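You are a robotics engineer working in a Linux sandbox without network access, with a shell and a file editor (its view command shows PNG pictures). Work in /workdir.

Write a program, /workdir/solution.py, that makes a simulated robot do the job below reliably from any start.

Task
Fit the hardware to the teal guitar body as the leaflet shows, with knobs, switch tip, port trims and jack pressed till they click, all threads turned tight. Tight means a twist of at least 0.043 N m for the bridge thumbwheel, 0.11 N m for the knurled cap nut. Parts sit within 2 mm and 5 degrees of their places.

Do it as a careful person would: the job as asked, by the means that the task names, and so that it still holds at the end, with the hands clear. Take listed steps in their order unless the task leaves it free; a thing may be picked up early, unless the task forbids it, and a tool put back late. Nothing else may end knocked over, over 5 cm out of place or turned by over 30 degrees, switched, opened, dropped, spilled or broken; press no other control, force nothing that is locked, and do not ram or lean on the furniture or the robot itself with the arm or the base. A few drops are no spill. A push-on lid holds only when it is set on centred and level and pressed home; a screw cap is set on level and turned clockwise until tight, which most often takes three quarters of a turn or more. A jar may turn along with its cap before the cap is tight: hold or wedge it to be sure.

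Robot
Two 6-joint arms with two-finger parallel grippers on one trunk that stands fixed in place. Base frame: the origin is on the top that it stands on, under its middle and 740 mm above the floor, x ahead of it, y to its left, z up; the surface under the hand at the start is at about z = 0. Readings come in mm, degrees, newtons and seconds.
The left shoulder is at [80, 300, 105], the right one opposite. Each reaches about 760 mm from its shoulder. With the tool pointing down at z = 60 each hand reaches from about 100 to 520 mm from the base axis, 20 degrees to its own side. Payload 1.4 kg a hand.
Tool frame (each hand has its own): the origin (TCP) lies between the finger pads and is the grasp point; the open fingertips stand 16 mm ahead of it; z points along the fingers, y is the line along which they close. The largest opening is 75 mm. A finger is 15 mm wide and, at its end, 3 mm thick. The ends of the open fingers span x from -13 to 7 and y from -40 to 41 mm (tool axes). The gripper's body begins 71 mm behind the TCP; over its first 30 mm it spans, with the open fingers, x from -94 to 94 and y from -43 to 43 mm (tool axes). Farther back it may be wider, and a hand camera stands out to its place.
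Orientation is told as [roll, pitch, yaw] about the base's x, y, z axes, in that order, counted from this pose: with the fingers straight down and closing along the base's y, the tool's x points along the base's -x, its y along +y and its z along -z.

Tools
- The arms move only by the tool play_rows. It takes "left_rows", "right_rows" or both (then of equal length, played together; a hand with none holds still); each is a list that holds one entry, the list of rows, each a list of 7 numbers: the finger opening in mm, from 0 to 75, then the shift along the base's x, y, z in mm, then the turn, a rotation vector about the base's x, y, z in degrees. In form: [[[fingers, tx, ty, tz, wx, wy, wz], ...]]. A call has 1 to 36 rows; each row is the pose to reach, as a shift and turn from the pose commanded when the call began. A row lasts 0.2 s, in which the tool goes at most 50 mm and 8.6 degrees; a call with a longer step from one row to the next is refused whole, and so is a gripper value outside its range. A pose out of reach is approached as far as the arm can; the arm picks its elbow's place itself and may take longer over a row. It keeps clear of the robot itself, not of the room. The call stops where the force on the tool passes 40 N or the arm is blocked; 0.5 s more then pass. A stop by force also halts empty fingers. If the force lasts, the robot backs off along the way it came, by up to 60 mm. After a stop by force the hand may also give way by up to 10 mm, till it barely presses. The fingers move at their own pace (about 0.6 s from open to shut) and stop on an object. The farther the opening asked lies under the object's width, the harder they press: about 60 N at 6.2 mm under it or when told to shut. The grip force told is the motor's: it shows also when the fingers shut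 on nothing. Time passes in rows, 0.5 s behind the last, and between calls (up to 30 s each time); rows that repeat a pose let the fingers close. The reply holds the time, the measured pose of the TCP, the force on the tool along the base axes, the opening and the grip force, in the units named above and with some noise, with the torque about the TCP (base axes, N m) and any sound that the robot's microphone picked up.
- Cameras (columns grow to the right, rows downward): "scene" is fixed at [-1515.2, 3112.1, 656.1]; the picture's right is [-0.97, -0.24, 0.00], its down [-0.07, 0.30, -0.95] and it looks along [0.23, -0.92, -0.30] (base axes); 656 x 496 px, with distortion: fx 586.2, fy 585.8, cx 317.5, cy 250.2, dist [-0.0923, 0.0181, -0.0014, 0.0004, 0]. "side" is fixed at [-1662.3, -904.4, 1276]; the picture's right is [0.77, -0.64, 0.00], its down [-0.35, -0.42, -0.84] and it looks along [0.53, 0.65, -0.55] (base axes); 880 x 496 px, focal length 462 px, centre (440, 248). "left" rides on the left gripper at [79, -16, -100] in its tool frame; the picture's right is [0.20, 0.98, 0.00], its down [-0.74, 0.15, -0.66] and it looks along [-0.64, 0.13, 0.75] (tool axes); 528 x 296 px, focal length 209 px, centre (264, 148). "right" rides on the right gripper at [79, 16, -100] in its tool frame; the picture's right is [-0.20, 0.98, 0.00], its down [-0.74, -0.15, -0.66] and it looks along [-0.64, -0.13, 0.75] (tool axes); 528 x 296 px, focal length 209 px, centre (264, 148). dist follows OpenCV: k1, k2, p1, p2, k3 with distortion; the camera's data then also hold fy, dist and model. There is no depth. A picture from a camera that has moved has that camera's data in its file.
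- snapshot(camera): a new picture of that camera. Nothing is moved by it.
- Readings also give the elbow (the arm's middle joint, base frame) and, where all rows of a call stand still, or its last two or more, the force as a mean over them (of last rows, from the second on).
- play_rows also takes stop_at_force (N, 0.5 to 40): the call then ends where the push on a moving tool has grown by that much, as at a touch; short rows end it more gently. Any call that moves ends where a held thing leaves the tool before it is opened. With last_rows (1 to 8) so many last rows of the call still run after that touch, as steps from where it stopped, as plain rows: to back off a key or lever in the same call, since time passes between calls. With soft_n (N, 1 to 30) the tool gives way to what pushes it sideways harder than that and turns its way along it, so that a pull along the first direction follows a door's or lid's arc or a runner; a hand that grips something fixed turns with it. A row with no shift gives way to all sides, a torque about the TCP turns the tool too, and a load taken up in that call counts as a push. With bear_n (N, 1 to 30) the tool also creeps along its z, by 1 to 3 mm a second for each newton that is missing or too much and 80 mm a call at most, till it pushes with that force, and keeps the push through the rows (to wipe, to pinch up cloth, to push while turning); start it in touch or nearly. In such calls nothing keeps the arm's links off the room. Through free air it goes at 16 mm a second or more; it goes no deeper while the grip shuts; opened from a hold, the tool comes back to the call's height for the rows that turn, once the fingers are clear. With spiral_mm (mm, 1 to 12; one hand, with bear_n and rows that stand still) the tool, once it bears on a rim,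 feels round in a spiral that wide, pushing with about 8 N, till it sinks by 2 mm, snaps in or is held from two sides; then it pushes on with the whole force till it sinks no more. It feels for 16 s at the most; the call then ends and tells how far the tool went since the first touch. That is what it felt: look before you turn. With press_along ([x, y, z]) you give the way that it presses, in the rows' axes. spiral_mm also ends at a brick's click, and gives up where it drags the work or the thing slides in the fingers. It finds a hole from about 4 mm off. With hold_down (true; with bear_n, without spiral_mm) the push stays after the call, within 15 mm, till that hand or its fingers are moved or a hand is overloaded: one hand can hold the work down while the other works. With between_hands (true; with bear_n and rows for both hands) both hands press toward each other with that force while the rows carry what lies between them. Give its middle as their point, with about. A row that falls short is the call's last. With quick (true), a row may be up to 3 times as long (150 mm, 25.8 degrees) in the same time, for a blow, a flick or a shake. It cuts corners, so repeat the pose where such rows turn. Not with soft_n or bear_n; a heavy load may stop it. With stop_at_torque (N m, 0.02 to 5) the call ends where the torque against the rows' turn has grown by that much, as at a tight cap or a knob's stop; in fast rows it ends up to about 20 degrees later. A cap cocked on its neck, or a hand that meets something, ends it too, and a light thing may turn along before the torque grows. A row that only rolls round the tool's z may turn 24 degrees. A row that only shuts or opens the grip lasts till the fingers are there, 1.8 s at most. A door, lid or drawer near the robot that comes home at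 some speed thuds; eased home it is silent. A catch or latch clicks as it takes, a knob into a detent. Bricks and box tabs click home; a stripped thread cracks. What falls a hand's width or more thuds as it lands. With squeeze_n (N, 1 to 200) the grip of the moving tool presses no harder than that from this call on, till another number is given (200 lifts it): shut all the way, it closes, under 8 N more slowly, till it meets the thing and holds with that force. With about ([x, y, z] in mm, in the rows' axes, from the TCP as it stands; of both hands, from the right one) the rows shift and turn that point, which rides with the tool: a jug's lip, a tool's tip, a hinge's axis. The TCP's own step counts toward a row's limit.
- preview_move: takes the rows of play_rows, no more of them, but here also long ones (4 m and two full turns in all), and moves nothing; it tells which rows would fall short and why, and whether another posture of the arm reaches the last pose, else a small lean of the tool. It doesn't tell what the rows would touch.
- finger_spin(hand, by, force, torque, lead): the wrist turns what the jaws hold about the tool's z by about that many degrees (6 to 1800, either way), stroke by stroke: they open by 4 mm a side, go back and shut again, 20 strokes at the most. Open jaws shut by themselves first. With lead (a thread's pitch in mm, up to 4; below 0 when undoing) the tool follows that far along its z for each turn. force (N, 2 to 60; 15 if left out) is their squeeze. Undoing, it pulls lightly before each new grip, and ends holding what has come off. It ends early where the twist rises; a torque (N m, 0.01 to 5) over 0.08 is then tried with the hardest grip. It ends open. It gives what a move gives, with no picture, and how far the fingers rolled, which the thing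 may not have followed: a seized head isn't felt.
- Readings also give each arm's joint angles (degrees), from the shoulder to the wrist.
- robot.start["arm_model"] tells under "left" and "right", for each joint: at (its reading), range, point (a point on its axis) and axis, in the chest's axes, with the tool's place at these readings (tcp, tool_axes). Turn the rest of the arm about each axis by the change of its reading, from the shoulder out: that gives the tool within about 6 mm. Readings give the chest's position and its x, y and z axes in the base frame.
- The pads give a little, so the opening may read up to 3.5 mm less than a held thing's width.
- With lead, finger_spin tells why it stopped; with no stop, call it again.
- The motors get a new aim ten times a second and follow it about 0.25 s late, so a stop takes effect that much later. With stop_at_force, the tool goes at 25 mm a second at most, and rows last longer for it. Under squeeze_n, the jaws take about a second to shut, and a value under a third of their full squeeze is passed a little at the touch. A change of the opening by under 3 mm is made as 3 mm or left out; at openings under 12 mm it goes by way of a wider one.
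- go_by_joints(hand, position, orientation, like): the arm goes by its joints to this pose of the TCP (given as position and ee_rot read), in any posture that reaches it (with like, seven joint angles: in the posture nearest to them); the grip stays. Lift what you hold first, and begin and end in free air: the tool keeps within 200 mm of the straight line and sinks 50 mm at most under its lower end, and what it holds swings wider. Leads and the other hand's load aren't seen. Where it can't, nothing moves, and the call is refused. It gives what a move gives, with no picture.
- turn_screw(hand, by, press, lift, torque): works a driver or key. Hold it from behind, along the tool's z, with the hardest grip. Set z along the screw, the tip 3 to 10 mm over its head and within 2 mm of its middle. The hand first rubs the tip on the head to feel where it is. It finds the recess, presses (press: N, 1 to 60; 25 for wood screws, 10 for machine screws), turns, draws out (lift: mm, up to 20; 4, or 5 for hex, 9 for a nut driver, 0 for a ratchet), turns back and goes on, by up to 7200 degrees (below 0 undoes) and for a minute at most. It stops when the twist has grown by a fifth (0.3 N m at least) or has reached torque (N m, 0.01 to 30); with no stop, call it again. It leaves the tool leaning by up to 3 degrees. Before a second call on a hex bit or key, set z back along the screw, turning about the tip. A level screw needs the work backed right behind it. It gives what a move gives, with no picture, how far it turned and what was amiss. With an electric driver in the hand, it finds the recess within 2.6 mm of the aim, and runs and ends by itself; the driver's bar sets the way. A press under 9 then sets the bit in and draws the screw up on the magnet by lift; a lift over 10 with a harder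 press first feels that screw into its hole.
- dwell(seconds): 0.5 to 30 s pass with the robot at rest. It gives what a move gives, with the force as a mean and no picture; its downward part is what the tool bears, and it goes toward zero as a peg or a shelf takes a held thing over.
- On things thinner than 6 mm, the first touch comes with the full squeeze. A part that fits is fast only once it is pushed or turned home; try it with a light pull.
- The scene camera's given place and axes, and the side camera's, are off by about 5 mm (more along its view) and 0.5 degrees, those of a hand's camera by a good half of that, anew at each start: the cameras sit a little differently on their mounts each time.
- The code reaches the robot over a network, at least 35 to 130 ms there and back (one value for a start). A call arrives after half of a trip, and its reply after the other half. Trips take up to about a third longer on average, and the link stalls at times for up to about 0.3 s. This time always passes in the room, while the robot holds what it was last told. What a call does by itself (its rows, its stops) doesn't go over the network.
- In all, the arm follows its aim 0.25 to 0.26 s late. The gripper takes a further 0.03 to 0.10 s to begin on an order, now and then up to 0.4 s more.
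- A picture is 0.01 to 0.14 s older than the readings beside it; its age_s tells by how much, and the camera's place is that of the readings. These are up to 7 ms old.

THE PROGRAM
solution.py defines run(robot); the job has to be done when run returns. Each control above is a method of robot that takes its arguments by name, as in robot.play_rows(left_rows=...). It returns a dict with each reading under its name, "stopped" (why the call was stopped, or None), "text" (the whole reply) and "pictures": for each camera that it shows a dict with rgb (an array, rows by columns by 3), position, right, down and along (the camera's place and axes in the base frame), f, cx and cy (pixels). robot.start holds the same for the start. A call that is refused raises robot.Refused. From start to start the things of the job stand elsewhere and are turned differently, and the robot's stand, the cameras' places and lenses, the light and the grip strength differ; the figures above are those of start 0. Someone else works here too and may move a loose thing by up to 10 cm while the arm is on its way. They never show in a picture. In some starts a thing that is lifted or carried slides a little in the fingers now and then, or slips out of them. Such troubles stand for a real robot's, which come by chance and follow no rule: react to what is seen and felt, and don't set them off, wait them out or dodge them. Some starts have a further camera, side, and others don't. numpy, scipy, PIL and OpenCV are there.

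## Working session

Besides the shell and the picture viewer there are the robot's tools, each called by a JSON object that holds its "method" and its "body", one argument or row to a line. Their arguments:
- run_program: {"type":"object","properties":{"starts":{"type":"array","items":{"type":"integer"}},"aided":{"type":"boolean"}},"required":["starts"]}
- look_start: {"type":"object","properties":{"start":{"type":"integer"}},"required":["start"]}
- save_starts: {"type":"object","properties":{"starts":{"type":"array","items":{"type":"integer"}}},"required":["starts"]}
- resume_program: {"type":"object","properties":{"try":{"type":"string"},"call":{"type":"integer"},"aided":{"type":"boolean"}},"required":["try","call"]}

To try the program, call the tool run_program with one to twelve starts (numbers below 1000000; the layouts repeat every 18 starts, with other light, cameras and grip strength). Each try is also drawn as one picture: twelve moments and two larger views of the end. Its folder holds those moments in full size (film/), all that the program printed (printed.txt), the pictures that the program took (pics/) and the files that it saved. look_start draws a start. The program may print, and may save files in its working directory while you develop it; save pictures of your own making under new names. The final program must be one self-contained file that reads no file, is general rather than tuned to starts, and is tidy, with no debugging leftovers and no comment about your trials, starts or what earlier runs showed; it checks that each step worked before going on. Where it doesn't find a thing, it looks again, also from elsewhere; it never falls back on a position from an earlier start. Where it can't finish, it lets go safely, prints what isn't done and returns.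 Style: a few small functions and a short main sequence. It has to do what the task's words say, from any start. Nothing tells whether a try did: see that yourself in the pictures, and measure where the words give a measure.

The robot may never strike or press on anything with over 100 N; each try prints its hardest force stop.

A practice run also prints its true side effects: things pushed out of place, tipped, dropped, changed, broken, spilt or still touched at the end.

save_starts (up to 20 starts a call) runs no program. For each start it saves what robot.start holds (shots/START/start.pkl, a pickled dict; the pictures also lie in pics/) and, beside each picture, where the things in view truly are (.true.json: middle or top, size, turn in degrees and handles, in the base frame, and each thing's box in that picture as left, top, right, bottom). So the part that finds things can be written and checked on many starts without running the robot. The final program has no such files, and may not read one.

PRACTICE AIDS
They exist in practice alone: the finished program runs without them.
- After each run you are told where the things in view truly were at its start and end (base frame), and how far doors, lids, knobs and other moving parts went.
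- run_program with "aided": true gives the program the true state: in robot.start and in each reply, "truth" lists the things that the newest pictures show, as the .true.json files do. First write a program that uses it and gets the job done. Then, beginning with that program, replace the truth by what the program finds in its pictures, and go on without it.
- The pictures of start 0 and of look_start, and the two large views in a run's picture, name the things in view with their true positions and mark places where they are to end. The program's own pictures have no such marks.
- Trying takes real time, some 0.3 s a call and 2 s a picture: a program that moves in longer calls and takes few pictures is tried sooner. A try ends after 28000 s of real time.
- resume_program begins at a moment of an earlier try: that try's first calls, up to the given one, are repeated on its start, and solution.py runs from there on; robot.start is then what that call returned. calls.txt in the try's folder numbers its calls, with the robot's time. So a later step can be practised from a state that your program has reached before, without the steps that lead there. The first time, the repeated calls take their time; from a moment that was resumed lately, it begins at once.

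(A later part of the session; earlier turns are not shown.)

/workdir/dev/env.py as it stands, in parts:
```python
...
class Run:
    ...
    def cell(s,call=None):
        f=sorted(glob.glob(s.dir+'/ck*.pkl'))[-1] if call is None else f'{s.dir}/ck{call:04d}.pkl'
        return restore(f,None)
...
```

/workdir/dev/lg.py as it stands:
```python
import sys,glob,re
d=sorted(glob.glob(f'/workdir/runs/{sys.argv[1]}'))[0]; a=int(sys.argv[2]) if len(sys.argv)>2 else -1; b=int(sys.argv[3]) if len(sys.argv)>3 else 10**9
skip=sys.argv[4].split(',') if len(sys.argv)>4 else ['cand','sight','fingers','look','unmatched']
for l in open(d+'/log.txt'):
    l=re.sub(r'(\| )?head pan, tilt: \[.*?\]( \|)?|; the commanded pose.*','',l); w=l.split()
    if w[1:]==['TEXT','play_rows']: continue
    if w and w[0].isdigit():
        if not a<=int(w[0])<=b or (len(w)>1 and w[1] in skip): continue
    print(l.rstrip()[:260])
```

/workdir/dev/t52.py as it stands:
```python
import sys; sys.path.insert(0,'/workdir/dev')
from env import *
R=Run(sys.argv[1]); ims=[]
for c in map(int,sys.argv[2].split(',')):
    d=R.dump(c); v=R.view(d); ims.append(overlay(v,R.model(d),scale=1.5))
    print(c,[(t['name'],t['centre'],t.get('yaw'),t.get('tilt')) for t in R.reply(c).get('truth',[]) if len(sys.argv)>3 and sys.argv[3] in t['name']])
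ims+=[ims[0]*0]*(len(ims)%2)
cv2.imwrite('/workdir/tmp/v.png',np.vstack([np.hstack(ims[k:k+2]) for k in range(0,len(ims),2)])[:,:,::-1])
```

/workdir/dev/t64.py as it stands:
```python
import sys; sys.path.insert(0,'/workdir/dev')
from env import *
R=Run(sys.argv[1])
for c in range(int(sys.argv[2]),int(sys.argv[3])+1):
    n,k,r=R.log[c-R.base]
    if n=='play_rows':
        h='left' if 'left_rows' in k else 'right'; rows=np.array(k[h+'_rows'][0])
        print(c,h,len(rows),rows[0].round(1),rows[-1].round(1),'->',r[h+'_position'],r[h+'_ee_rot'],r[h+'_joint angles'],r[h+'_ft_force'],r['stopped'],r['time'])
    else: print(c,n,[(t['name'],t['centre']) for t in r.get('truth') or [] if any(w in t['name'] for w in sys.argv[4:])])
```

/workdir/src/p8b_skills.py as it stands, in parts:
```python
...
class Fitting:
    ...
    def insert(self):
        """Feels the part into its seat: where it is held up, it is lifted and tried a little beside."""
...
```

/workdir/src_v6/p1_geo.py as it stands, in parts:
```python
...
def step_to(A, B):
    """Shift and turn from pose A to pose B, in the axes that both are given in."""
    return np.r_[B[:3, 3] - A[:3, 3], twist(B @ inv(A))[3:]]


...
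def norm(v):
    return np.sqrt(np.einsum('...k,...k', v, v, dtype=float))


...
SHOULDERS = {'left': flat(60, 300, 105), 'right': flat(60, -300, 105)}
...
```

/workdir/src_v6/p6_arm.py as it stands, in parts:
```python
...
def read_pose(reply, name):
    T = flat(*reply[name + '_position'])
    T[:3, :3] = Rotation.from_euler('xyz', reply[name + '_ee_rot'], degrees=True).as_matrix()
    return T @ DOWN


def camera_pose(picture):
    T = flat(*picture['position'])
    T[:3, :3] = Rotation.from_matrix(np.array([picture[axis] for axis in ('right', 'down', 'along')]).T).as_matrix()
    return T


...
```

```bash
cd /workdir; python3 dev/t64.py 026_start57 918 960 tip | cut -c1-250 | head -24; python3 dev/t52.py 026_start57 919,921,925,935 tip; grep -E "TRY jack|PROBE jack|PLAN (jack|switch)" runs/026_start57/log.txt | cut -c1-150 | tail -32
```

```text
918 right 19 [23.   7.9 -4.1  1.4 -0.1 -0.3  0.9] [  23.   176.6 -457.9    4.9  -15.     8.5   44.1] -> [428.6, -700.4, 96.8] [-3.7, 21.0, 69.8] [-37.5, 54.8, 0.0, 37.3, 77.7, 108.8, -109.7] [0.5, 0.4, 1.1] None 1575.5
919 snapshot [('amber switch tip', [425.0, -705.0, 29.0])]
920 right 5 [23.  -0.3  0.5 -9.1  0.8  1.1  0.1] [ 23.   -1.2   1.8 -36.4   3.2   4.5   0.2] -> [427.8, -699.3, 59.7] [1.6, 19.8, 71.8] [-37.4, 61.5, 0.0, 32.3, 81.1, 109.2, -109.8] [6.1, -4.9, -0.6] None 1577.6
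921 snapshot [('amber switch tip', [425.0, -705.0, 29.0])]
922 right 2 [23.   2.4 -1.3  1.1  0.4  0.2  0.1] [23.   2.4 -1.3  1.1  0.4  0.2  0.1] -> [428.2, -698.3, 55.3] [3.4, 19.2, 72.8] [-37.3, 65.8, 0.0, 24.5, 86.2, 109.2, -110.1] [5.6, -3.8, 0.1] None 1579.0
923 right 4 [23.   0.7 -0.3 10.9 -0.7 -1.   0. ] [23.   2.2 -0.8 32.7 -2.2 -2.9  0.1] -> [435.1, -703.2, 92.4] [-1.7, 20.7, 71.1] [-37.3, 65.4, 0.0, 17.3, 88.8, 109.0, -110.1] [2.2, -1.9, -1.0] None 1580.5
924 right 5 [23.   0.  -0.2  0.8 -0.2 -0.3 -0.1] [23.  -4.4  2.3  2.3 -1.3 -1.9 -0.3] -> [432.3, -701.8, 99.6] [-5.7, 21.7, 69.3] [-37.4, 53.1, 0.0, 40.2, 74.5, 108.9, -109.8] [-7.0, 4.7, -1.1] None 1582.4
925 snapshot [('amber switch tip', [425.0, -705.0, 29.0])]
926 right 15 [12.  -2.9  0.6  0.6  0.7 -0.9 -1.3] [ 12.  -92.2  65.8  39.9  30.1 -28.1 -54.3] -> [337.2, -633.9, 135.4] [-0.7, -18.0, 13.6] [-51.3, 35.1, 0.0, 55.1, 81.3, 74.0, -63.7] [-3.5, 4.7, -1.8] None 1586.7
927 snapshot [('amber switch tip', [425.0, -705.0, 29.0])]
928 right 12 [12.  -2.9 -2.3  0.2 -0.5  0.6 -1.5] [ 12.  -74.8 -54.2  16.6 -17.1  10.6 -43.1] -> [263.9, -686.6, 151.8] [-18.6, -9.6, -25.6] [-55.0, 30.4, 0.0, 61.4, 70.8, 101.6, -29.6] [3.7, -4.5, 2.2] None 1590.3
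929 snapshot [('amber switch tip', [425.0, -705.0, 29.0])]
930 right 9 [12.   8.2  2.5 -1.6  0.2 -0.7  1.5] [ 12.  146.3  71.1 -24.    3.4 -12.5  29.4] -> [408.0, -617.1, 129.1] [-12.6, -20.9, 1.9] [-40.4, 30.3, 0.0, 66.4, 59.4, 85.9, -39.1] [-2.0, 1.8, -0.5] None 1593.2
931 snapshot [('amber switch tip', [425.0, -705.0, 29.0])]
932 right 8 [12.  -8.2  3.5  1.1  0.5  0.9 -0.7] [  12.  -106.6   52.    13.6    6.5   11.2   -8.7] -> [303.1, -562.8, 140.8] [-6.6, -9.6, -8.0] [-43.3, 16.1, 0.0, 82.0, 70.2, 90.0, -34.7] [3.1, -2.8, 1.4] None 1596.9
933 snapshot [('amber switch tip', [425.0, -705.0, 29.0])]
934 right 10 [12.  -3.7 -1.8 -1.6 -0.6  1.6  0.2] [ 12.  -72.5 -40.1  -2.7 -12.5  37.1   8.6] -> [230.6, -603.5, 139.9] [-22.1, 26.3, -1.7] [-41.1, 23.9, 0.0, 83.1, 78.5, 123.5, -42.9] [-1.1, -0.1, -0.2] None 1600.8
935 snapshot []
936 right 13 [12.   3.9  0.6 -0.4  1.  -0.3  1.3] [ 12.  138.9  42.2  -3.5  25.3 -11.5  48.6] -> [365.8, -563.0, 136.2] [-4.4, 6.0, 52.8] [-31.9, 26.0, 0.0, 71.4, 78.7, 96.4, -85.2] [1.0, 0.2, 0.1] None 1605.4
937 snapshot [('amber switch tip', [425.0, -705.0, 29.0])]
938 right 12 [12.   1.2 -0.1  0.6  0.3 -1.  -1.4] [ 12.   42.7  -0.8  31.8  13.5 -26.2 -38.1] -> [410.9, -563.4, 167.4] [-7.5, -22.7, 14.8] [-37.5, 26.6, 0.0, 62.4, 70.8, 77.2, -48.5] [0.9, -0.3, -0.7] None 1609.0
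939 snapshot []
940 right 7 [12.  -2.7 -7.8 -3.6  0.7 -0.2 -1.4] [ 12.  -43.  -88.9 -42.6   7.6  -2.8 -16.4] -> [365.0, -651.7, 123.1] [0.2, -26.3, -4.9] [-52.2, 34.5, 0.0, 60.3, 66.8, 70.8, -44.3] [-2.2, 2.4, -1.1] None 1612.2
941 snapshot [('amber switch tip', [425.0, -705.0, 29.0])]
919 [('amber switch tip', [425.0, -705.0, 29.0], -90.0, 0)]
921 [('amber switch tip', [425.0, -705.0, 29.0], -90.0, 0)]
925 [('amber switch tip', [425.0, -705.0, 29.0], -90.0, 0)]
935 []
958 PLAN switch tip right 82.8 True 20.0 20.0 [431.8 -707.2] 23
1198 PLAN jack right 130.7 True 39.0 41.5 [217.6 -665.9] 35
1223 PROBE jack 2.44 [0.13 -0.04 -0.99] [-2.74 -3.27 23.4 -0.51 -0.15 -0.15] [0.30 1.00 2.30]
1231 TRY jack 0 [0.00 0.00] [0.55 -1.95 20.3 -1.02 0.05 0.22] 21.1 [-1.90 2.00 4.00]
1237 TRY jack 1 [-0.27 0.97] [-0.38 -0.60 20.4 -0.42 -0.01 -0.03] 21.1 [1.00 0.50 2.70]
1247 TRY jack 2 [-0.15 1.17] [-0.06 -0.39 20.5 -0.48 -0.17 -0.12] 21.1 [-0.10 0.70 4.00]
1259 TRY jack 3 [-0.22 1.51] [0.91 -0.07 20.9 -0.97 -0.19 0.22] 21.1 [-0.40 1.10 3.70]
1268 TRY jack 4 [-0.52 1.80] [-0.88 -0.22 20.5 -0.50 -0.01 -0.09] 21.1 [1.20 1.60 0.40]
1277 TRY jack 5 [-0.40 1.91] [0.05 -1.28 20.3 -1.37 0.03 0.65] 21.1 [0.50 0.40 3.80]
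1289 PROBE jack 0.33 [0.14 -0.03 -0.99] [-2.14 -3.30 21.3 -0.26 -0.59 0.25] [-0.10 0.60 3.20]
1297 TRY jack 6 [-0.47 2.00] [-0.54 -0.17 20.2 -0.86 0.36 -0.13] 21.0 [-0.90 -0.40 1.70]
1304 TRY jack 7 [-0.19 2.14] [-0.04 -1.33 19.9 -1.14 0.20 0.07] 21.0 [0.20 0.20 3.60]
1314 TRY jack 8 [-0.18 2.19] [-0.15 2.00 20.8 -0.43 -0.23 0.44] 21.0 [0.10 1.10 3.00]
1324 TRY jack 9 [-0.16 2.05] [-0.70 -0.34 20.1 -0.70 -0.13 0.00] 21.0 [0.20 0.60 2.60]
1333 TRY jack 10 [-0.09 2.09] [0.12 -0.91 20.3 -1.06 0.38 0.52] 21.0 [-0.50 0.20 3.60]
1340 TRY jack 11 [-0.10 2.13] [-0.48 -0.97 19.9 -0.95 0.06 0.19] 21.0 [0.10 0.20 3.40]
1352 PROBE jack 2.20 [0.12 -0.03 -0.99] [-3.35 -2.05 23.2 0.05 0.18 -0.05] [-1.60 -1.40 0.10]
1364 TRY jack 12 [-0.30 2.19] [-0.42 -0.01 18.1 -0.56 -0.02 0.04] 21.1 [0.00 -0.30 2.30]
1372 TRY jack 13 [-0.27 2.22] [-1.20 -0.04 18.4 -0.89 0.15 0.41] 21.1 [0.00 -2.00 0.70]
1384 TRY jack 14 [-0.19 2.24] [-0.23 -0.78 17.8 -0.44 -0.08 0.17] 21.1 [0.10 -0.30 2.20]
1401 TRY jack 15 [-0.17 2.26] [-1.01 -0.26 18.1 -0.68 0.03 -0.01] 21.1 [0.60 -0.30 1.90]
1413 TRY jack 16 [-0.11 2.28] [-0.22 -0.96 17.7 -0.39 0.27 0.16] 21.1 [-1.20 -0.60 2.10]
1434 TRY jack 17 [-0.09 2.29] [-0.10 -0.36 17.9 -0.55 0.02 0.13] 21.1 [-1.40 0.90 1.20]
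1450 PLAN jack right 192.0 False 0.00 0.00 [352.3 -67.9] 35
1466 PLAN jack left 190.7 False 0.00 0.00 [201.8 93.0] 35
1489 PLAN jack right 130.7 True 39.0 41.5 [360.6 6.76] 35
1512 PROBE jack 0.55 [0.14 -0.04 -0.99] [-2.48 -4.97 21.5 -0.92 -0.44 0.75] [-0.30 0.70 3.40]
1524 TRY jack 0 [0.00 0.00] [0.52 -1.10 20.5 -1.13 -0.09 0.29] 21.0 [-0.90 0.20 4.60]
1537 TRY jack 1 [-0.26 0.55] [-0.33 -0.37 18.3 -0.59 -0.02 -0.19] 21.0 [-0.70 -0.50 0.60]
1543 TRY jack 2 [-0.24 0.91] [1.02 0.39 21.1 -0.97 -0.28 0.10] 21.0 [0.30 0.50 3.80]
1551 TRY jack 3 [-0.52 0.87] [-0.72 -0.49 19.8 -0.23 0.14 0.12] 21.0 [1.30 -0.20 1.30]
1563 TRY jack 4 [-0.39 1.01] [-0.53 -0.42 17.7 -0.84 -0.04 0.05] 21.0 [-0.10 -1.20 0.20]
```

View /workdir/tmp/v.png

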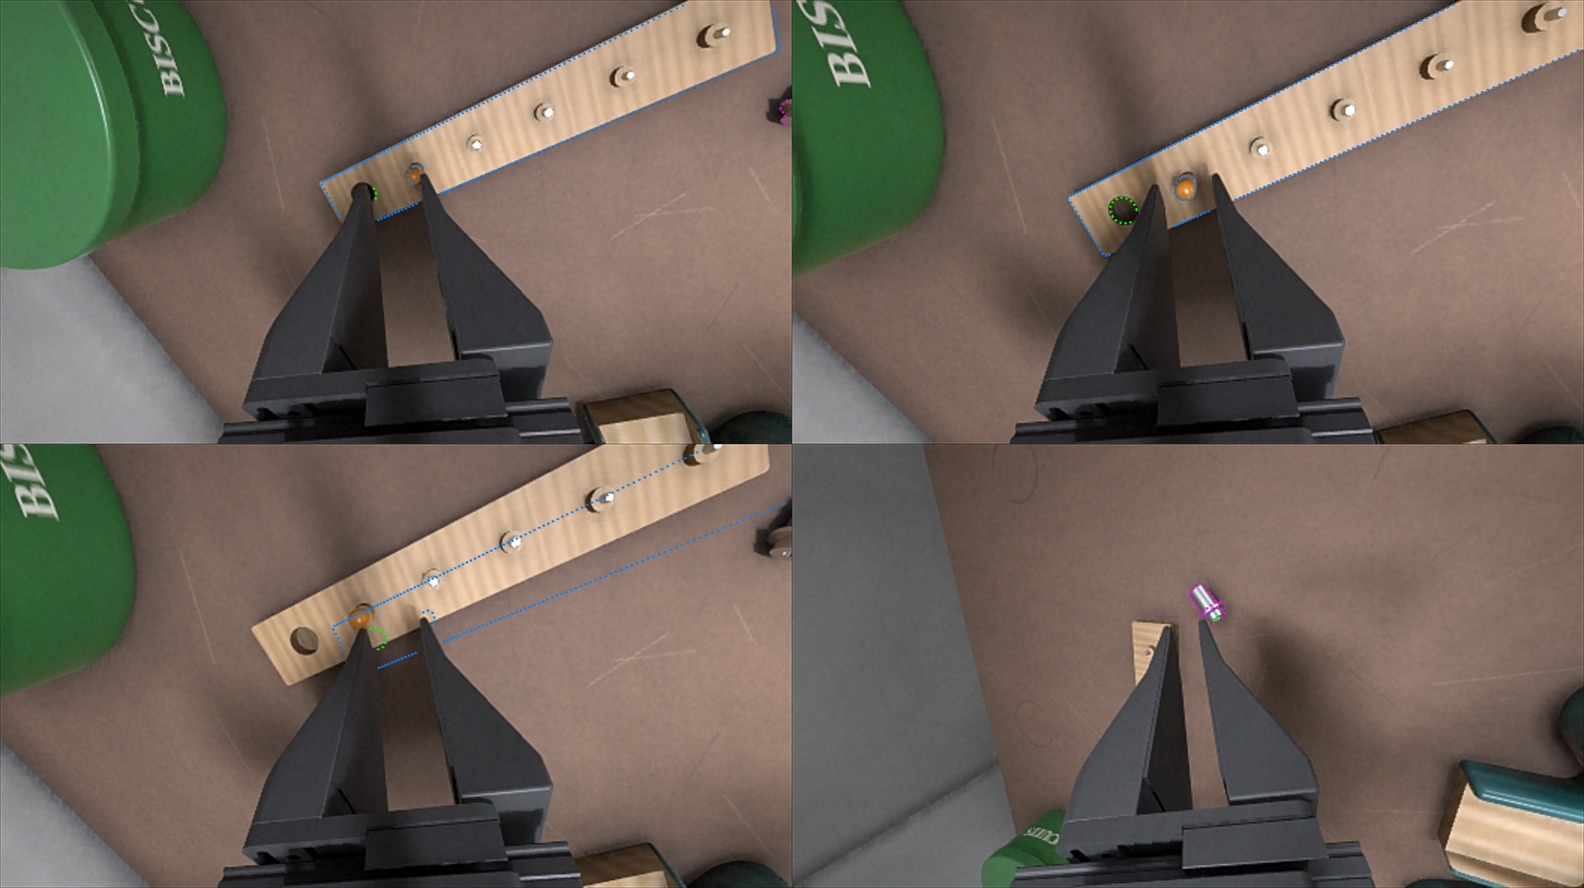

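```bash
cd /workdir; cat > dev/t66.py <<'E'
import sys; sys.path.insert(0,'/workdir/dev')
from env import *
R=Run('026_start57')
for c in range(918,928):
    n,k,r=R.log[c]
    print(c,n,r.get('time'),r.get('right_position'),r.get('right_ee_rot'),r.get('right_joint angles'),r.get('right_elbow'),{a:(p['position'],p.get('age_s')) for a,p in r['pictures'].items()})
print(R.log[924][2]['text'][-600:]); print(R.log[923][2]['text'][-600:])
print(R.cell(917).arms[1].gauge.state[0])
# general: snapshot camera vs last reading
for dd in sorted(glob.glob('/workdir/runs/026_*')):
    R=Run(os.path.basename(dd)); last={}; out=[]
    mount={h:inv(read_pose(R.log[0][2],h))@camera_pose(R.log[0][2]['pictures'][h]) for h in SHOULDERS}
    for i,(n,k,r) in enumerate(R.log):
        if n=='play_rows': last=r
        if n=='snapshot':
            h=k['camera']; out.append((norm(step_to(read_pose(last,h)@mount[h],camera_pose(r['pictures'][h]))[:3]),i))
    out.sort(reverse=True); print(dd[-7:],np.median([o[0] for o in out]).round(2),[(round(a,1),b) for a,b in out[:6]])
E
python3 dev/t66.py | cut -c1-330
```

```text
918 play_rows 1575.5 [428.6, -700.4, 96.8] [-3.7, 21.0, 69.8] [-37.5, 54.8, 0.0, 37.3, 77.7, 108.8, -109.7] [247.1, -444.0, 257.1] {}
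919 snapshot None None None None None {'right': (array([ 393.9, -728.3,  217.4]), 0.022)}
920 play_rows 1577.6 [427.8, -699.3, 59.7] [1.6, 19.8, 71.8] [-37.4, 61.5, 0.0, 32.3, 81.1, 109.2, -109.8] [260.0, -452.9, 230.8] {}
921 snapshot None None None None None {'right': (array([ 403. , -733.1,  181. ]), 0.022)}
922 play_rows 1579.0 [428.2, -698.3, 55.3] [3.4, 19.2, 72.8] [-37.3, 65.8, 0.0, 24.5, 86.2, 109.2, -110.1] [267.0, -458.1, 213.0] {}
923 play_rows 1580.5 [435.1, -703.2, 92.4] [-1.7, 20.7, 71.1] [-37.3, 65.4, 0.0, 17.3, 88.8, 109.0, -110.1] [267.2, -458.1, 214.9] {}
924 play_rows 1582.4 [432.3, -701.8, 99.6] [-5.7, 21.7, 69.3] [-37.4, 53.1, 0.0, 40.2, 74.5, 108.9, -109.8] [243.0, -439.8, 264.0] {}
925 snapshot None None None None None {'right': (array([ 394.8, -727.6,  220.1]), 0.024)}
926 play_rows 1586.7 [337.2, -633.9, 135.4] [-0.7, -18.0, 13.6] [-51.3, 35.1, 0.0, 55.1, 81.3, 74.0, -63.7] [166.9, -434.2, 321.2] {}
927 snapshot None None None None None {'right': (array([ 230.5, -642.1,  206.2]), 0.028)}
4, 0.02, 0.0]
left_finger_gap: 11.5
left_grasp_force: 0.1
left_joint angles: [-99.0, -0.6, 0.0, 90.4, 70.3, 90.6, 1.2]
left_elbow: [57.2, 316.9, 369.0]
right_position: [432.3, -701.8, 99.6]
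right_ee_rot: [-5.7, 21.7, 69.3]
right_ft_force: [-7.0, 4.7, -1.1]
right_moment: [-0.01, -0.02, -0.03]
right_finger_gap: 23.0
right_grasp_force: 0.0
right_joint angles: [-37.4, 53.1, 0.0, 40.2, 74.5, 108.9, -109.8]
right_elbow: [243.0, -439.8, 264.0]
right joints allow a turn about the tool's z of: [20.0, 0.0]
chest position: [0.0, -0.0, 104.9]
chest axes: [[1.0, 0.0, 0.0], [0.0, 1.0, 0.0], [0.0, 0.0, 1.0]]
-0.01, 0.0, -0.01]
left_finger_gap: 11.5
left_grasp_force: 0.0
left_joint angles: [-99.0, -0.6, 0.0, 90.4, 70.3, 90.6, 1.2]
left_elbow: [57.2, 316.9, 369.0]
right_position: [435.1, -703.2, 92.4]
right_ee_rot: [-1.7, 20.7, 71.1]
right_ft_force: [2.2, -1.9, -1.0]
right_moment: [0.0, 0.01, 0.02]
right_finger_gap: 23.0
right_grasp_force: 0.0
right_joint angles: [-37.3, 65.4, 0.0, 17.3, 88.8, 109.0, -110.1]
right_elbow: [267.2, -458.1, 214.9]
right joints allow a turn about the tool's z of: [0.0, 0.0]
chest position: [0.0, -0.0, 104.9]
chest axes: [[1.0, 0.0, 0.0], [0.0, 1.0, 0.0], [0.0, 0.0, 1.0]]
[-0.22  0.18 -0.36 -3.64 -0.22  3.86]
start55 0.6 [(np.float64(2.5), 1108), (np.float64(2.5), 1119), (np.float64(2.5), 332), (np.float64(2.4), 1105), (np.float64(2.4), 1104), (np.float64(2.4), 1126)]
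start56 0.68 [(np.float64(2.4), 1268), (np.float64(2.4), 1267), (np.float64(2.3), 40), (np.float64(2.2), 1281), (np.float64(2.2), 1278), (np.float64(2.2), 1243)]
start57 0.46 [(np.float64(2.0), 21), (np.float64(1.9), 1812), (np.float64(1.9), 1810), (np.float64(1.9), 15), (np.float64(1.7), 1608), (np.float64(1.7), 17)]
start58 1.14 [(np.float64(2.4), 13), (np.float64(2.2), 1521), (np.float64(2.1), 1510), (np.float64(2.1), 654), (np.float64(2.1), 5), (np.float64(2.0), 19)]
start59 0.64 [(np.float64(2.7), 343), (np.float64(2.7), 19), (np.float64(2.7), 1678), (np.float64(2.6), 621), (np.float64(2.6), 382), (np.float64(2.6), 319)]
start60 1.12 [(np.float64(2.8), 1168), (np.float64(2.6), 1170), (np.float64(2.6), 648), (np.float64(2.5), 646), (np.float64(2.5), 5), (np.float64(2.4), 198)]
start61 0.85 [(np.float64(1.8), 1158), (np.float64(1.8), 1160), (np.float64(1.7), 1432), (np.float64(1.7), 400), (np.float64(1.6), 1021), (np.float64(1.6), 110)]
start62 0.45 [(np.float64(1.9), 1105), (np.float64(1.8), 1103), (np.float64(1.6), 9), (np.float64(1.6), 11), (np.float64(1.5), 1036), (np.float64(1.5), 1034)]
start63 0.69 [(np.float64(2.5), 1272), (np.float64(2.4), 1267), (np.float64(2.4), 1266), (np.float64(2.4), 1351), (np.float64(2.4), 1287), (np.float64(2.3), 1278)]
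start64 0.65 [(np.float64(2.0), 41), (np.float64(1.7), 13), (np.float64(1.6), 1298), (np.float64(1.6), 1028), (np.float64(1.6), 15), (np.float64(1.5), 1026)]
start65 0.58 [(np.float64(2.2), 29), (np.float64(2.0), 1099), (np.float64(1.9), 1097), (np.float64(1.9), 13), (np.float64(1.8), 11), (np.float64(1.6), 19)]
start90 0.55 [(np.float64(2.0), 15), (np.float64(2.0), 1244), (np.float64(2.0), 1227), (np.float64(1.9), 1225), (np.float64(1.9), 23), (np.float64(1.9), 27)]
```

```bash
cd /workdir; python3 dev/lg.py 026_start57 1352 1402 sight,cand,unmatched,load,locate | cut -c1-170; python3 dev/t64.py 026_start57 1353 1385 jack | cut -c1-220
```

```text
1352 focus 0.80 1428 [0.10 0.06 0.03 0.03 -0.04 -0.00]
1352 PROBE jack 2.20 [0.12 -0.03 -0.99] [-3.35 -2.05 23.2 0.05 0.18 -0.05] [-1.60 -1.40 0.10]
1356 focus 0.79 1443 [-0.25 0.12 0.07 -0.02 0.05 0.15]
1356 line [-0.09 0.80 -0.42 0.30 0.21 -0.01]
1359 focus 0.76 1431 [0.20 -0.14 0.11 0.01 -0.05 -0.06]
1359 line [0.84 0.05 0.90 -0.02 -0.23 0.09]
1361 push 3.30 left 17.6 lag 1.02 [0.30 0.70 0.70]
1362 push 2.28 left 15.3 lag 1.00 [-0.60 0.90 1.20]
1363 push 2.30 left 14.7 lag 2.67 [0.00 -0.30 2.30]
1364 focus 0.75 1449 [-0.38 0.10 -0.32 -0.04 0.14 0.01]
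1364 TRY jack 12 [-0.30 2.19] [-0.42 -0.01 18.1 -0.56 -0.02 0.04] 21.1 [0.00 -0.30 2.30]
1368 focus 0.79 1425 [0.25 -0.08 0.18 -0.02 -0.16 0.06]
1368 line [-0.04 -0.14 -0.71 0.06 -0.11 0.01]
1369 push 3.30 left 18.6 lag 0.16 [-0.50 0.20 0.10]
1370 push 3.14 left 15.9 lag 0.50 [-0.60 0.00 0.80]
1371 push 2.80 left 15.2 lag 2.65 [0.00 -2.00 0.70]
1372 focus 0.76 1441 [-0.28 0.08 -0.08 0.03 0.15 -0.13]
1372 TRY jack 13 [-0.27 2.22] [-1.20 -0.04 18.4 -0.89 0.15 0.41] 21.1 [0.00 -2.00 0.70]
1376 focus 0.77 1427 [0.25 -0.34 0.27 0.03 -0.09 0.09]
1376 line [0.61 -0.02 0.01 -0.26 -0.19 0.33]
1379 focus 0.79 1423 [0.17 0.39 -0.20 -0.00 -0.07 0.11]
1379 line [-0.27 0.22 0.39 -0.16 -0.02 0.08]
1380 push 3.30 left 18.4 lag 1.07 [0.00 -0.90 -0.20]
1381 push 2.23 left 16.0 lag 0.90 [0.00 0.20 -0.10]
1382 push 2.40 left 14.9 lag 2.13 [1.40 1.90 1.20]
1383 push 1.50 left 14.5 lag 3.22 [0.10 -0.30 2.20]
1384 focus 0.76 1448 [-0.11 0.02 -0.33 0.02 0.11 -0.17]
1384 TRY jack 14 [-0.19 2.24] [-0.23 -0.78 17.8 -0.44 -0.08 0.17] 21.1 [0.10 -0.30 2.20]
1387 push 1.50 left 14.4 lag 2.71 [-1.10 1.00 1.90]
1388 focus 0.76 1471 [-0.15 -0.19 -0.11 -0.01 0.07 -0.10]
1388 WIGGLE 3 18.0 17.6 [0.46 -1.88 17.6 -0.90 -0.08 -0.08]
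1391 push 1.86 left 14.9 lag 3.02 [-1.10 -1.10 1.90]
1392 focus 0.77 1456 [-0.17 -0.31 0.16 -0.06 -0.00 -0.11]
1392 WIGGLE 5 18.5 17.8 [0.45 -1.05 17.8 -0.91 -0.20 0.40]
1395 focus 0.79 1429 [0.38 0.67 0.32 0.02 -0.14 0.26]
1395 line [0.15 0.45 -0.11 -0.13 -0.13 0.27]
1396 focus 0.79 1429 [0.01 -0.02 -0.03 0.02 -0.01 0.01]
1396 line [0.16 0.41 -0.14 -0.12 -0.14 0.28]
1398 push 3.30 left 17.8 lag -0.05 [1.20 -0.40 1.90]
1399 push 3.35 left 15.4 lag 0.83 [0.50 0.40 2.10]
1400 push 2.47 left 14.8 lag 2.70 [0.60 -0.30 1.90]
1401 focus 0.75 1449 [-0.38 -0.53 -0.22 -0.02 0.13 -0.16]
1401 TRY jack 15 [-0.17 2.26] [-1.01 -0.26 18.1 -0.68 0.03 -0.01] 21.1 [0.60 -0.30 1.90]
1353 right 2 [ 0.  -0.  -0.1  5.9 -0.   0.   0. ] [ 0.  -0.  -0.1  5.9 -0.   0.   0. ] -> [217.3, -233.9, 82.1] [2.1, 43.2, 118.7] [64.8, 4.4, 0.0, 130.8, 75.5, 122.1, -44.0] [0.2, 0.3, -1.3] None 2099.0
1354 right 2 [ 0.   1.3  4.1 -0.5 -0.2 -0.2  0.2] [ 0.   1.3  4.1 -0.5 -0.2 -0.2  0.2] -> [218.9, -230.4, 82.9] [1.7, 43.6, 118.8] [65.2, 5.1, 0.0, 130.1, 75.6, 122.5, -43.7] [-0.7, -1.7, -0.9] None 2100.0
1355 right 2 [ 0.  -0.3  0.5 -1.   0.   0.2 -0.2] [ 0.  -0.3  0.5 -1.   0.   0.2 -0.2] -> [218.5, -230.3, 82.1] [2.0, 43.8, 119.0] [65.3, 5.5, 0.0, 130.1, 75.7, 122.5, -43.6] [-0.2, -0.5, -0.4] None 2101.1
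1356 snapshot []
1357 right 2 [ 0.  -0.1  0.5 -0.4  0.2  0.2 -0. ] [ 0.  -0.1  0.5 -0.4  0.2  0.2 -0. ] -> [218.5, -230.3, 81.9] [2.0, 43.8, 119.0] [65.3, 5.6, 0.0, 130.1, 75.6, 122.5, -43.6] [-0.4, -0.5, -0.7] None 2102.3
1358 right 2 [ 0.  -0.1  0.5 -0.3  0.2  0.2 -0. ] [ 0.  -0.1  0.5 -0.3  0.2  0.2 -0. ] -> [217.7, -229.8, 80.8] [2.3, 43.3, 119.0] [65.3, 5.5, 0.0, 130.1, 75.5, 121.9, -43.8] [-0.4, 0.2, -1.0] None 2103.4
1359 snapshot []
1360 right 2 [ 0.   0.7 -0.   0.6 -0.  -0.2  0.1] [ 0.   0.7 -0.   0.6 -0.  -0.2  0.1] -> [218.2, -229.7, 80.5] [2.3, 43.2, 119.0] [65.1, 5.5, 0.0, 130.1, 75.3, 121.9, -44.0] [0.3, 1.6, 0.4] None 2104.7
1361 right 2 [ 0.  -0.   0.1 -3.3  0.  -0.   0. ] [ 0.  -0.   0.1 -3.3  0.  -0.   0. ] -> [218.2, -229.2, 78.2] [2.2, 43.0, 119.0] [65.1, 5.7, 0.0, 130.3, 74.7, 121.9, -44.1] [0.3, 0.7, 0.7] None 2105.7
1362 right 2 [ 0.  -0.  -0.  -2.3 -0.   0.   0. ] [ 0.  -0.  -0.  -2.3 -0.   0.   0. ] -> [218.6, -229.4, 75.9] [2.3, 43.0, 119.0] [64.9, 6.0, 0.0, 130.5, 74.2, 121.9, -44.2] [-0.6, 0.9, 1.2] None 2106.8
1363 right 2 [ 0.  -0.  -0.  -2.3 -0.   0.   0. ] [ 0.  -0.  -0.  -2.3 -0.   0.   0. ] -> [218.2, -231.3, 75.5] [2.5, 43.9, 119.3] [65.2, 6.4, 0.0, 131.0, 74.1, 122.4, -43.7] [0.0, -0.3, 2.3] None 2107.8
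1364 snapshot []
1365 right 3 [ 0.   0.  -0.1  4.3 -0.   0.  -0. ] [ 0.   0.1 -0.1  8.7 -0.   0.  -0. ] -> [219.3, -228.7, 81.7] [1.9, 43.4, 118.8] [65.1, 5.6, 0.0, 129.8, 75.5, 122.3, -43.8] [-0.2, -0.5, -1.4] None 2109.3
1366 right 2 [ 0.  -0.7 -0.6 -0.2 -0.1  0.1  0. ] [ 0.  -0.7 -0.6 -0.2 -0.1  0.1  0. ] -> [219.0, -228.9, 82.0] [1.8, 43.4, 118.9] [65.2, 5.4, 0.0, 129.9, 75.5, 122.3, -43.8] [1.0, 1.3, -1.4] None 2110.3
1367 right 2 [ 0.  -0.5 -0.4 -0.4 -0.1  0.2 -0.1] [ 0.  -0.5 -0.4 -0.4 -0.1  0.2 -0.1] -> [218.4, -229.4, 82.3] [2.2, 43.5, 119.1] [65.2, 5.4, 0.0, 129.8, 75.8, 122.2, -43.8] [-1.1, -0.8, -1.6] None 2111.4
1368 snapshot []
1369 right 2 [ 0.   0.   0.1 -3.3  0.  -0.  -0. ] [ 0.   0.   0.1 -3.3  0.  -0.  -0. ] -> [217.6, -229.7, 79.2] [2.6, 43.5, 119.4] [65.3, 5.9, 0.0, 130.2, 75.2, 122.0, -43.8] [-0.5, 0.2, 0.1] None 2112.7
1370 right 2 [ 0.  -0.  -0.  -3.1 -0.   0.  -0. ] [ 0.  -0.  -0.  -3.1 -0.   0.  -0. ] -> [217.7, -229.7, 76.4] [2.6, 43.5, 119.4] [65.3, 6.3, 0.0, 130.5, 74.5, 122.0, -43.8] [-0.6, 0.0, 0.8] None 2113.7
1371 right 2 [ 0.  -0.  -0.  -2.8 -0.   0.   0. ] [ 0.  -0.  -0.  -2.8 -0.   0.   0. ] -> [217.5, -231.1, 75.9] [2.9, 44.1, 119.9] [65.5, 6.4, 0.0, 131.0, 74.4, 122.4, -43.8] [0.0, -2.0, 0.7] None 2114.8
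1372 snapshot []
1373 right 3 [ 0.   0.  -0.1  4.2 -0.   0.  -0. ] [ 0.   0.1 -0.1  8.4 -0.   0.  -0. ] -> [217.4, -229.1, 80.6] [2.6, 43.6, 119.5] [65.6, 5.8, 0.0, 130.0, 75.6, 122.0, -43.7] [0.4, -0.6, -1.3] None 2116.3
1374 right 2 [ 0.   0.8 -0.7  0.6  0.2 -0.1 -0.3] [ 0.   0.8 -0.7  0.6  0.2 -0.1 -0.3] -> [218.0, -229.3, 81.7] [2.5, 43.5, 119.1] [65.3, 5.7, 0.0, 129.8, 75.8, 122.0, -43.7] [-0.6, 0.3, -0.8] None 2117.3
1375 right 2 [ 0.   0.4 -0.4 -0.2  0.1 -0.1 -0. ] [ 0.   0.4 -0.4 -0.2  0.1 -0.1 -0. ] -> [218.0, -230.2, 81.7] [2.1, 43.1, 118.5] [64.9, 5.3, 0.0, 129.8, 75.7, 121.9, -43.7] [-0.4, 1.4, -0.5] None 2118.4
1376 snapshot []
1377 right 2 [ 0.   0.5  0.2  0.1 -0.2 -0.1  0.3] [ 0.   0.5  0.2  0.1 -0.2 -0.1  0.3] -> [218.3, -230.6, 81.2] [2.3, 43.3, 118.8] [64.9, 5.4, 0.0, 130.1, 75.4, 122.0, -44.0] [-0.6, 0.9, 0.8] None 2119.7
1378 right 2 [ 0.   0.3  0.5  0.4 -0.  -0.2  0.2] [ 0.   0.3  0.5  0.4 -0.  -0.2  0.2] -> [219.0, -229.7, 81.1] [1.9, 43.3, 118.9] [65.1, 5.3, 0.0, 130.0, 75.3, 122.2, -43.9] [1.8, 0.8, -0.3] None 2120.7
1379 snapshot []
1380 right 2 [ 0.  -0.  -0.  -3.3  0.  -0.   0. ] [ 0.  -0.  -0.  -3.3  0.  -0.   0. ] -> [218.2, -230.4, 78.9] [2.0, 43.3, 118.9] [65.2, 5.4, 0.0, 130.6, 74.7, 122.2, -43.9] [0.0, -0.9, -0.2] None 2122.0
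1381 right 2 [ 0.  -0.  -0.  -2.2 -0.   0.   0. ] [ 0.  -0.  -0.  -2.2 -0.   0.   0. ] -> [218.5, -230.2, 76.5] [2.0, 43.3, 118.9] [65.1, 5.8, 0.0, 130.8, 74.1, 122.2, -43.9] [0.0, 0.2, -0.1] None 2123.1
1382 right 2 [ 0.  -0.  -0.  -2.4 -0.   0.   0. ] [ 0.  -0.  -0.  -2.4 -0.   0.   0. ] -> [218.4, -231.7, 75.4] [2.2, 43.7, 119.2] [65.1, 6.0, 0.0, 131.2, 73.9, 122.4, -43.9] [1.4, 1.9, 1.2] None 2124.1
1383 right 2 [ 0.  -0.  -0.  -1.5 -0.   0.   0. ] [ 0.  -0.  -0.  -1.5 -0.   0.   0. ] -> [218.7, -232.4, 75.0] [2.3, 43.8, 119.2] [65.0, 6.1, 0.0, 131.3, 73.8, 122.5, -43.9] [0.1, -0.3, 2.2] None 2125.2
1384 snapshot []
1385 right 2 [ 0.  -0.  -0.1  1.4 -0.   0.  -0. ] [ 0.  -0.  -0.1  1.4 -0.   0.  -0. ] -> [218.8, -232.1, 75.2] [2.3, 43.8, 119.2] [65.0, 6.1, 0.0, 131.3, 73.9, 122.5, -43.9] [-0.2, -1.9, 0.2] None 2126.4
```

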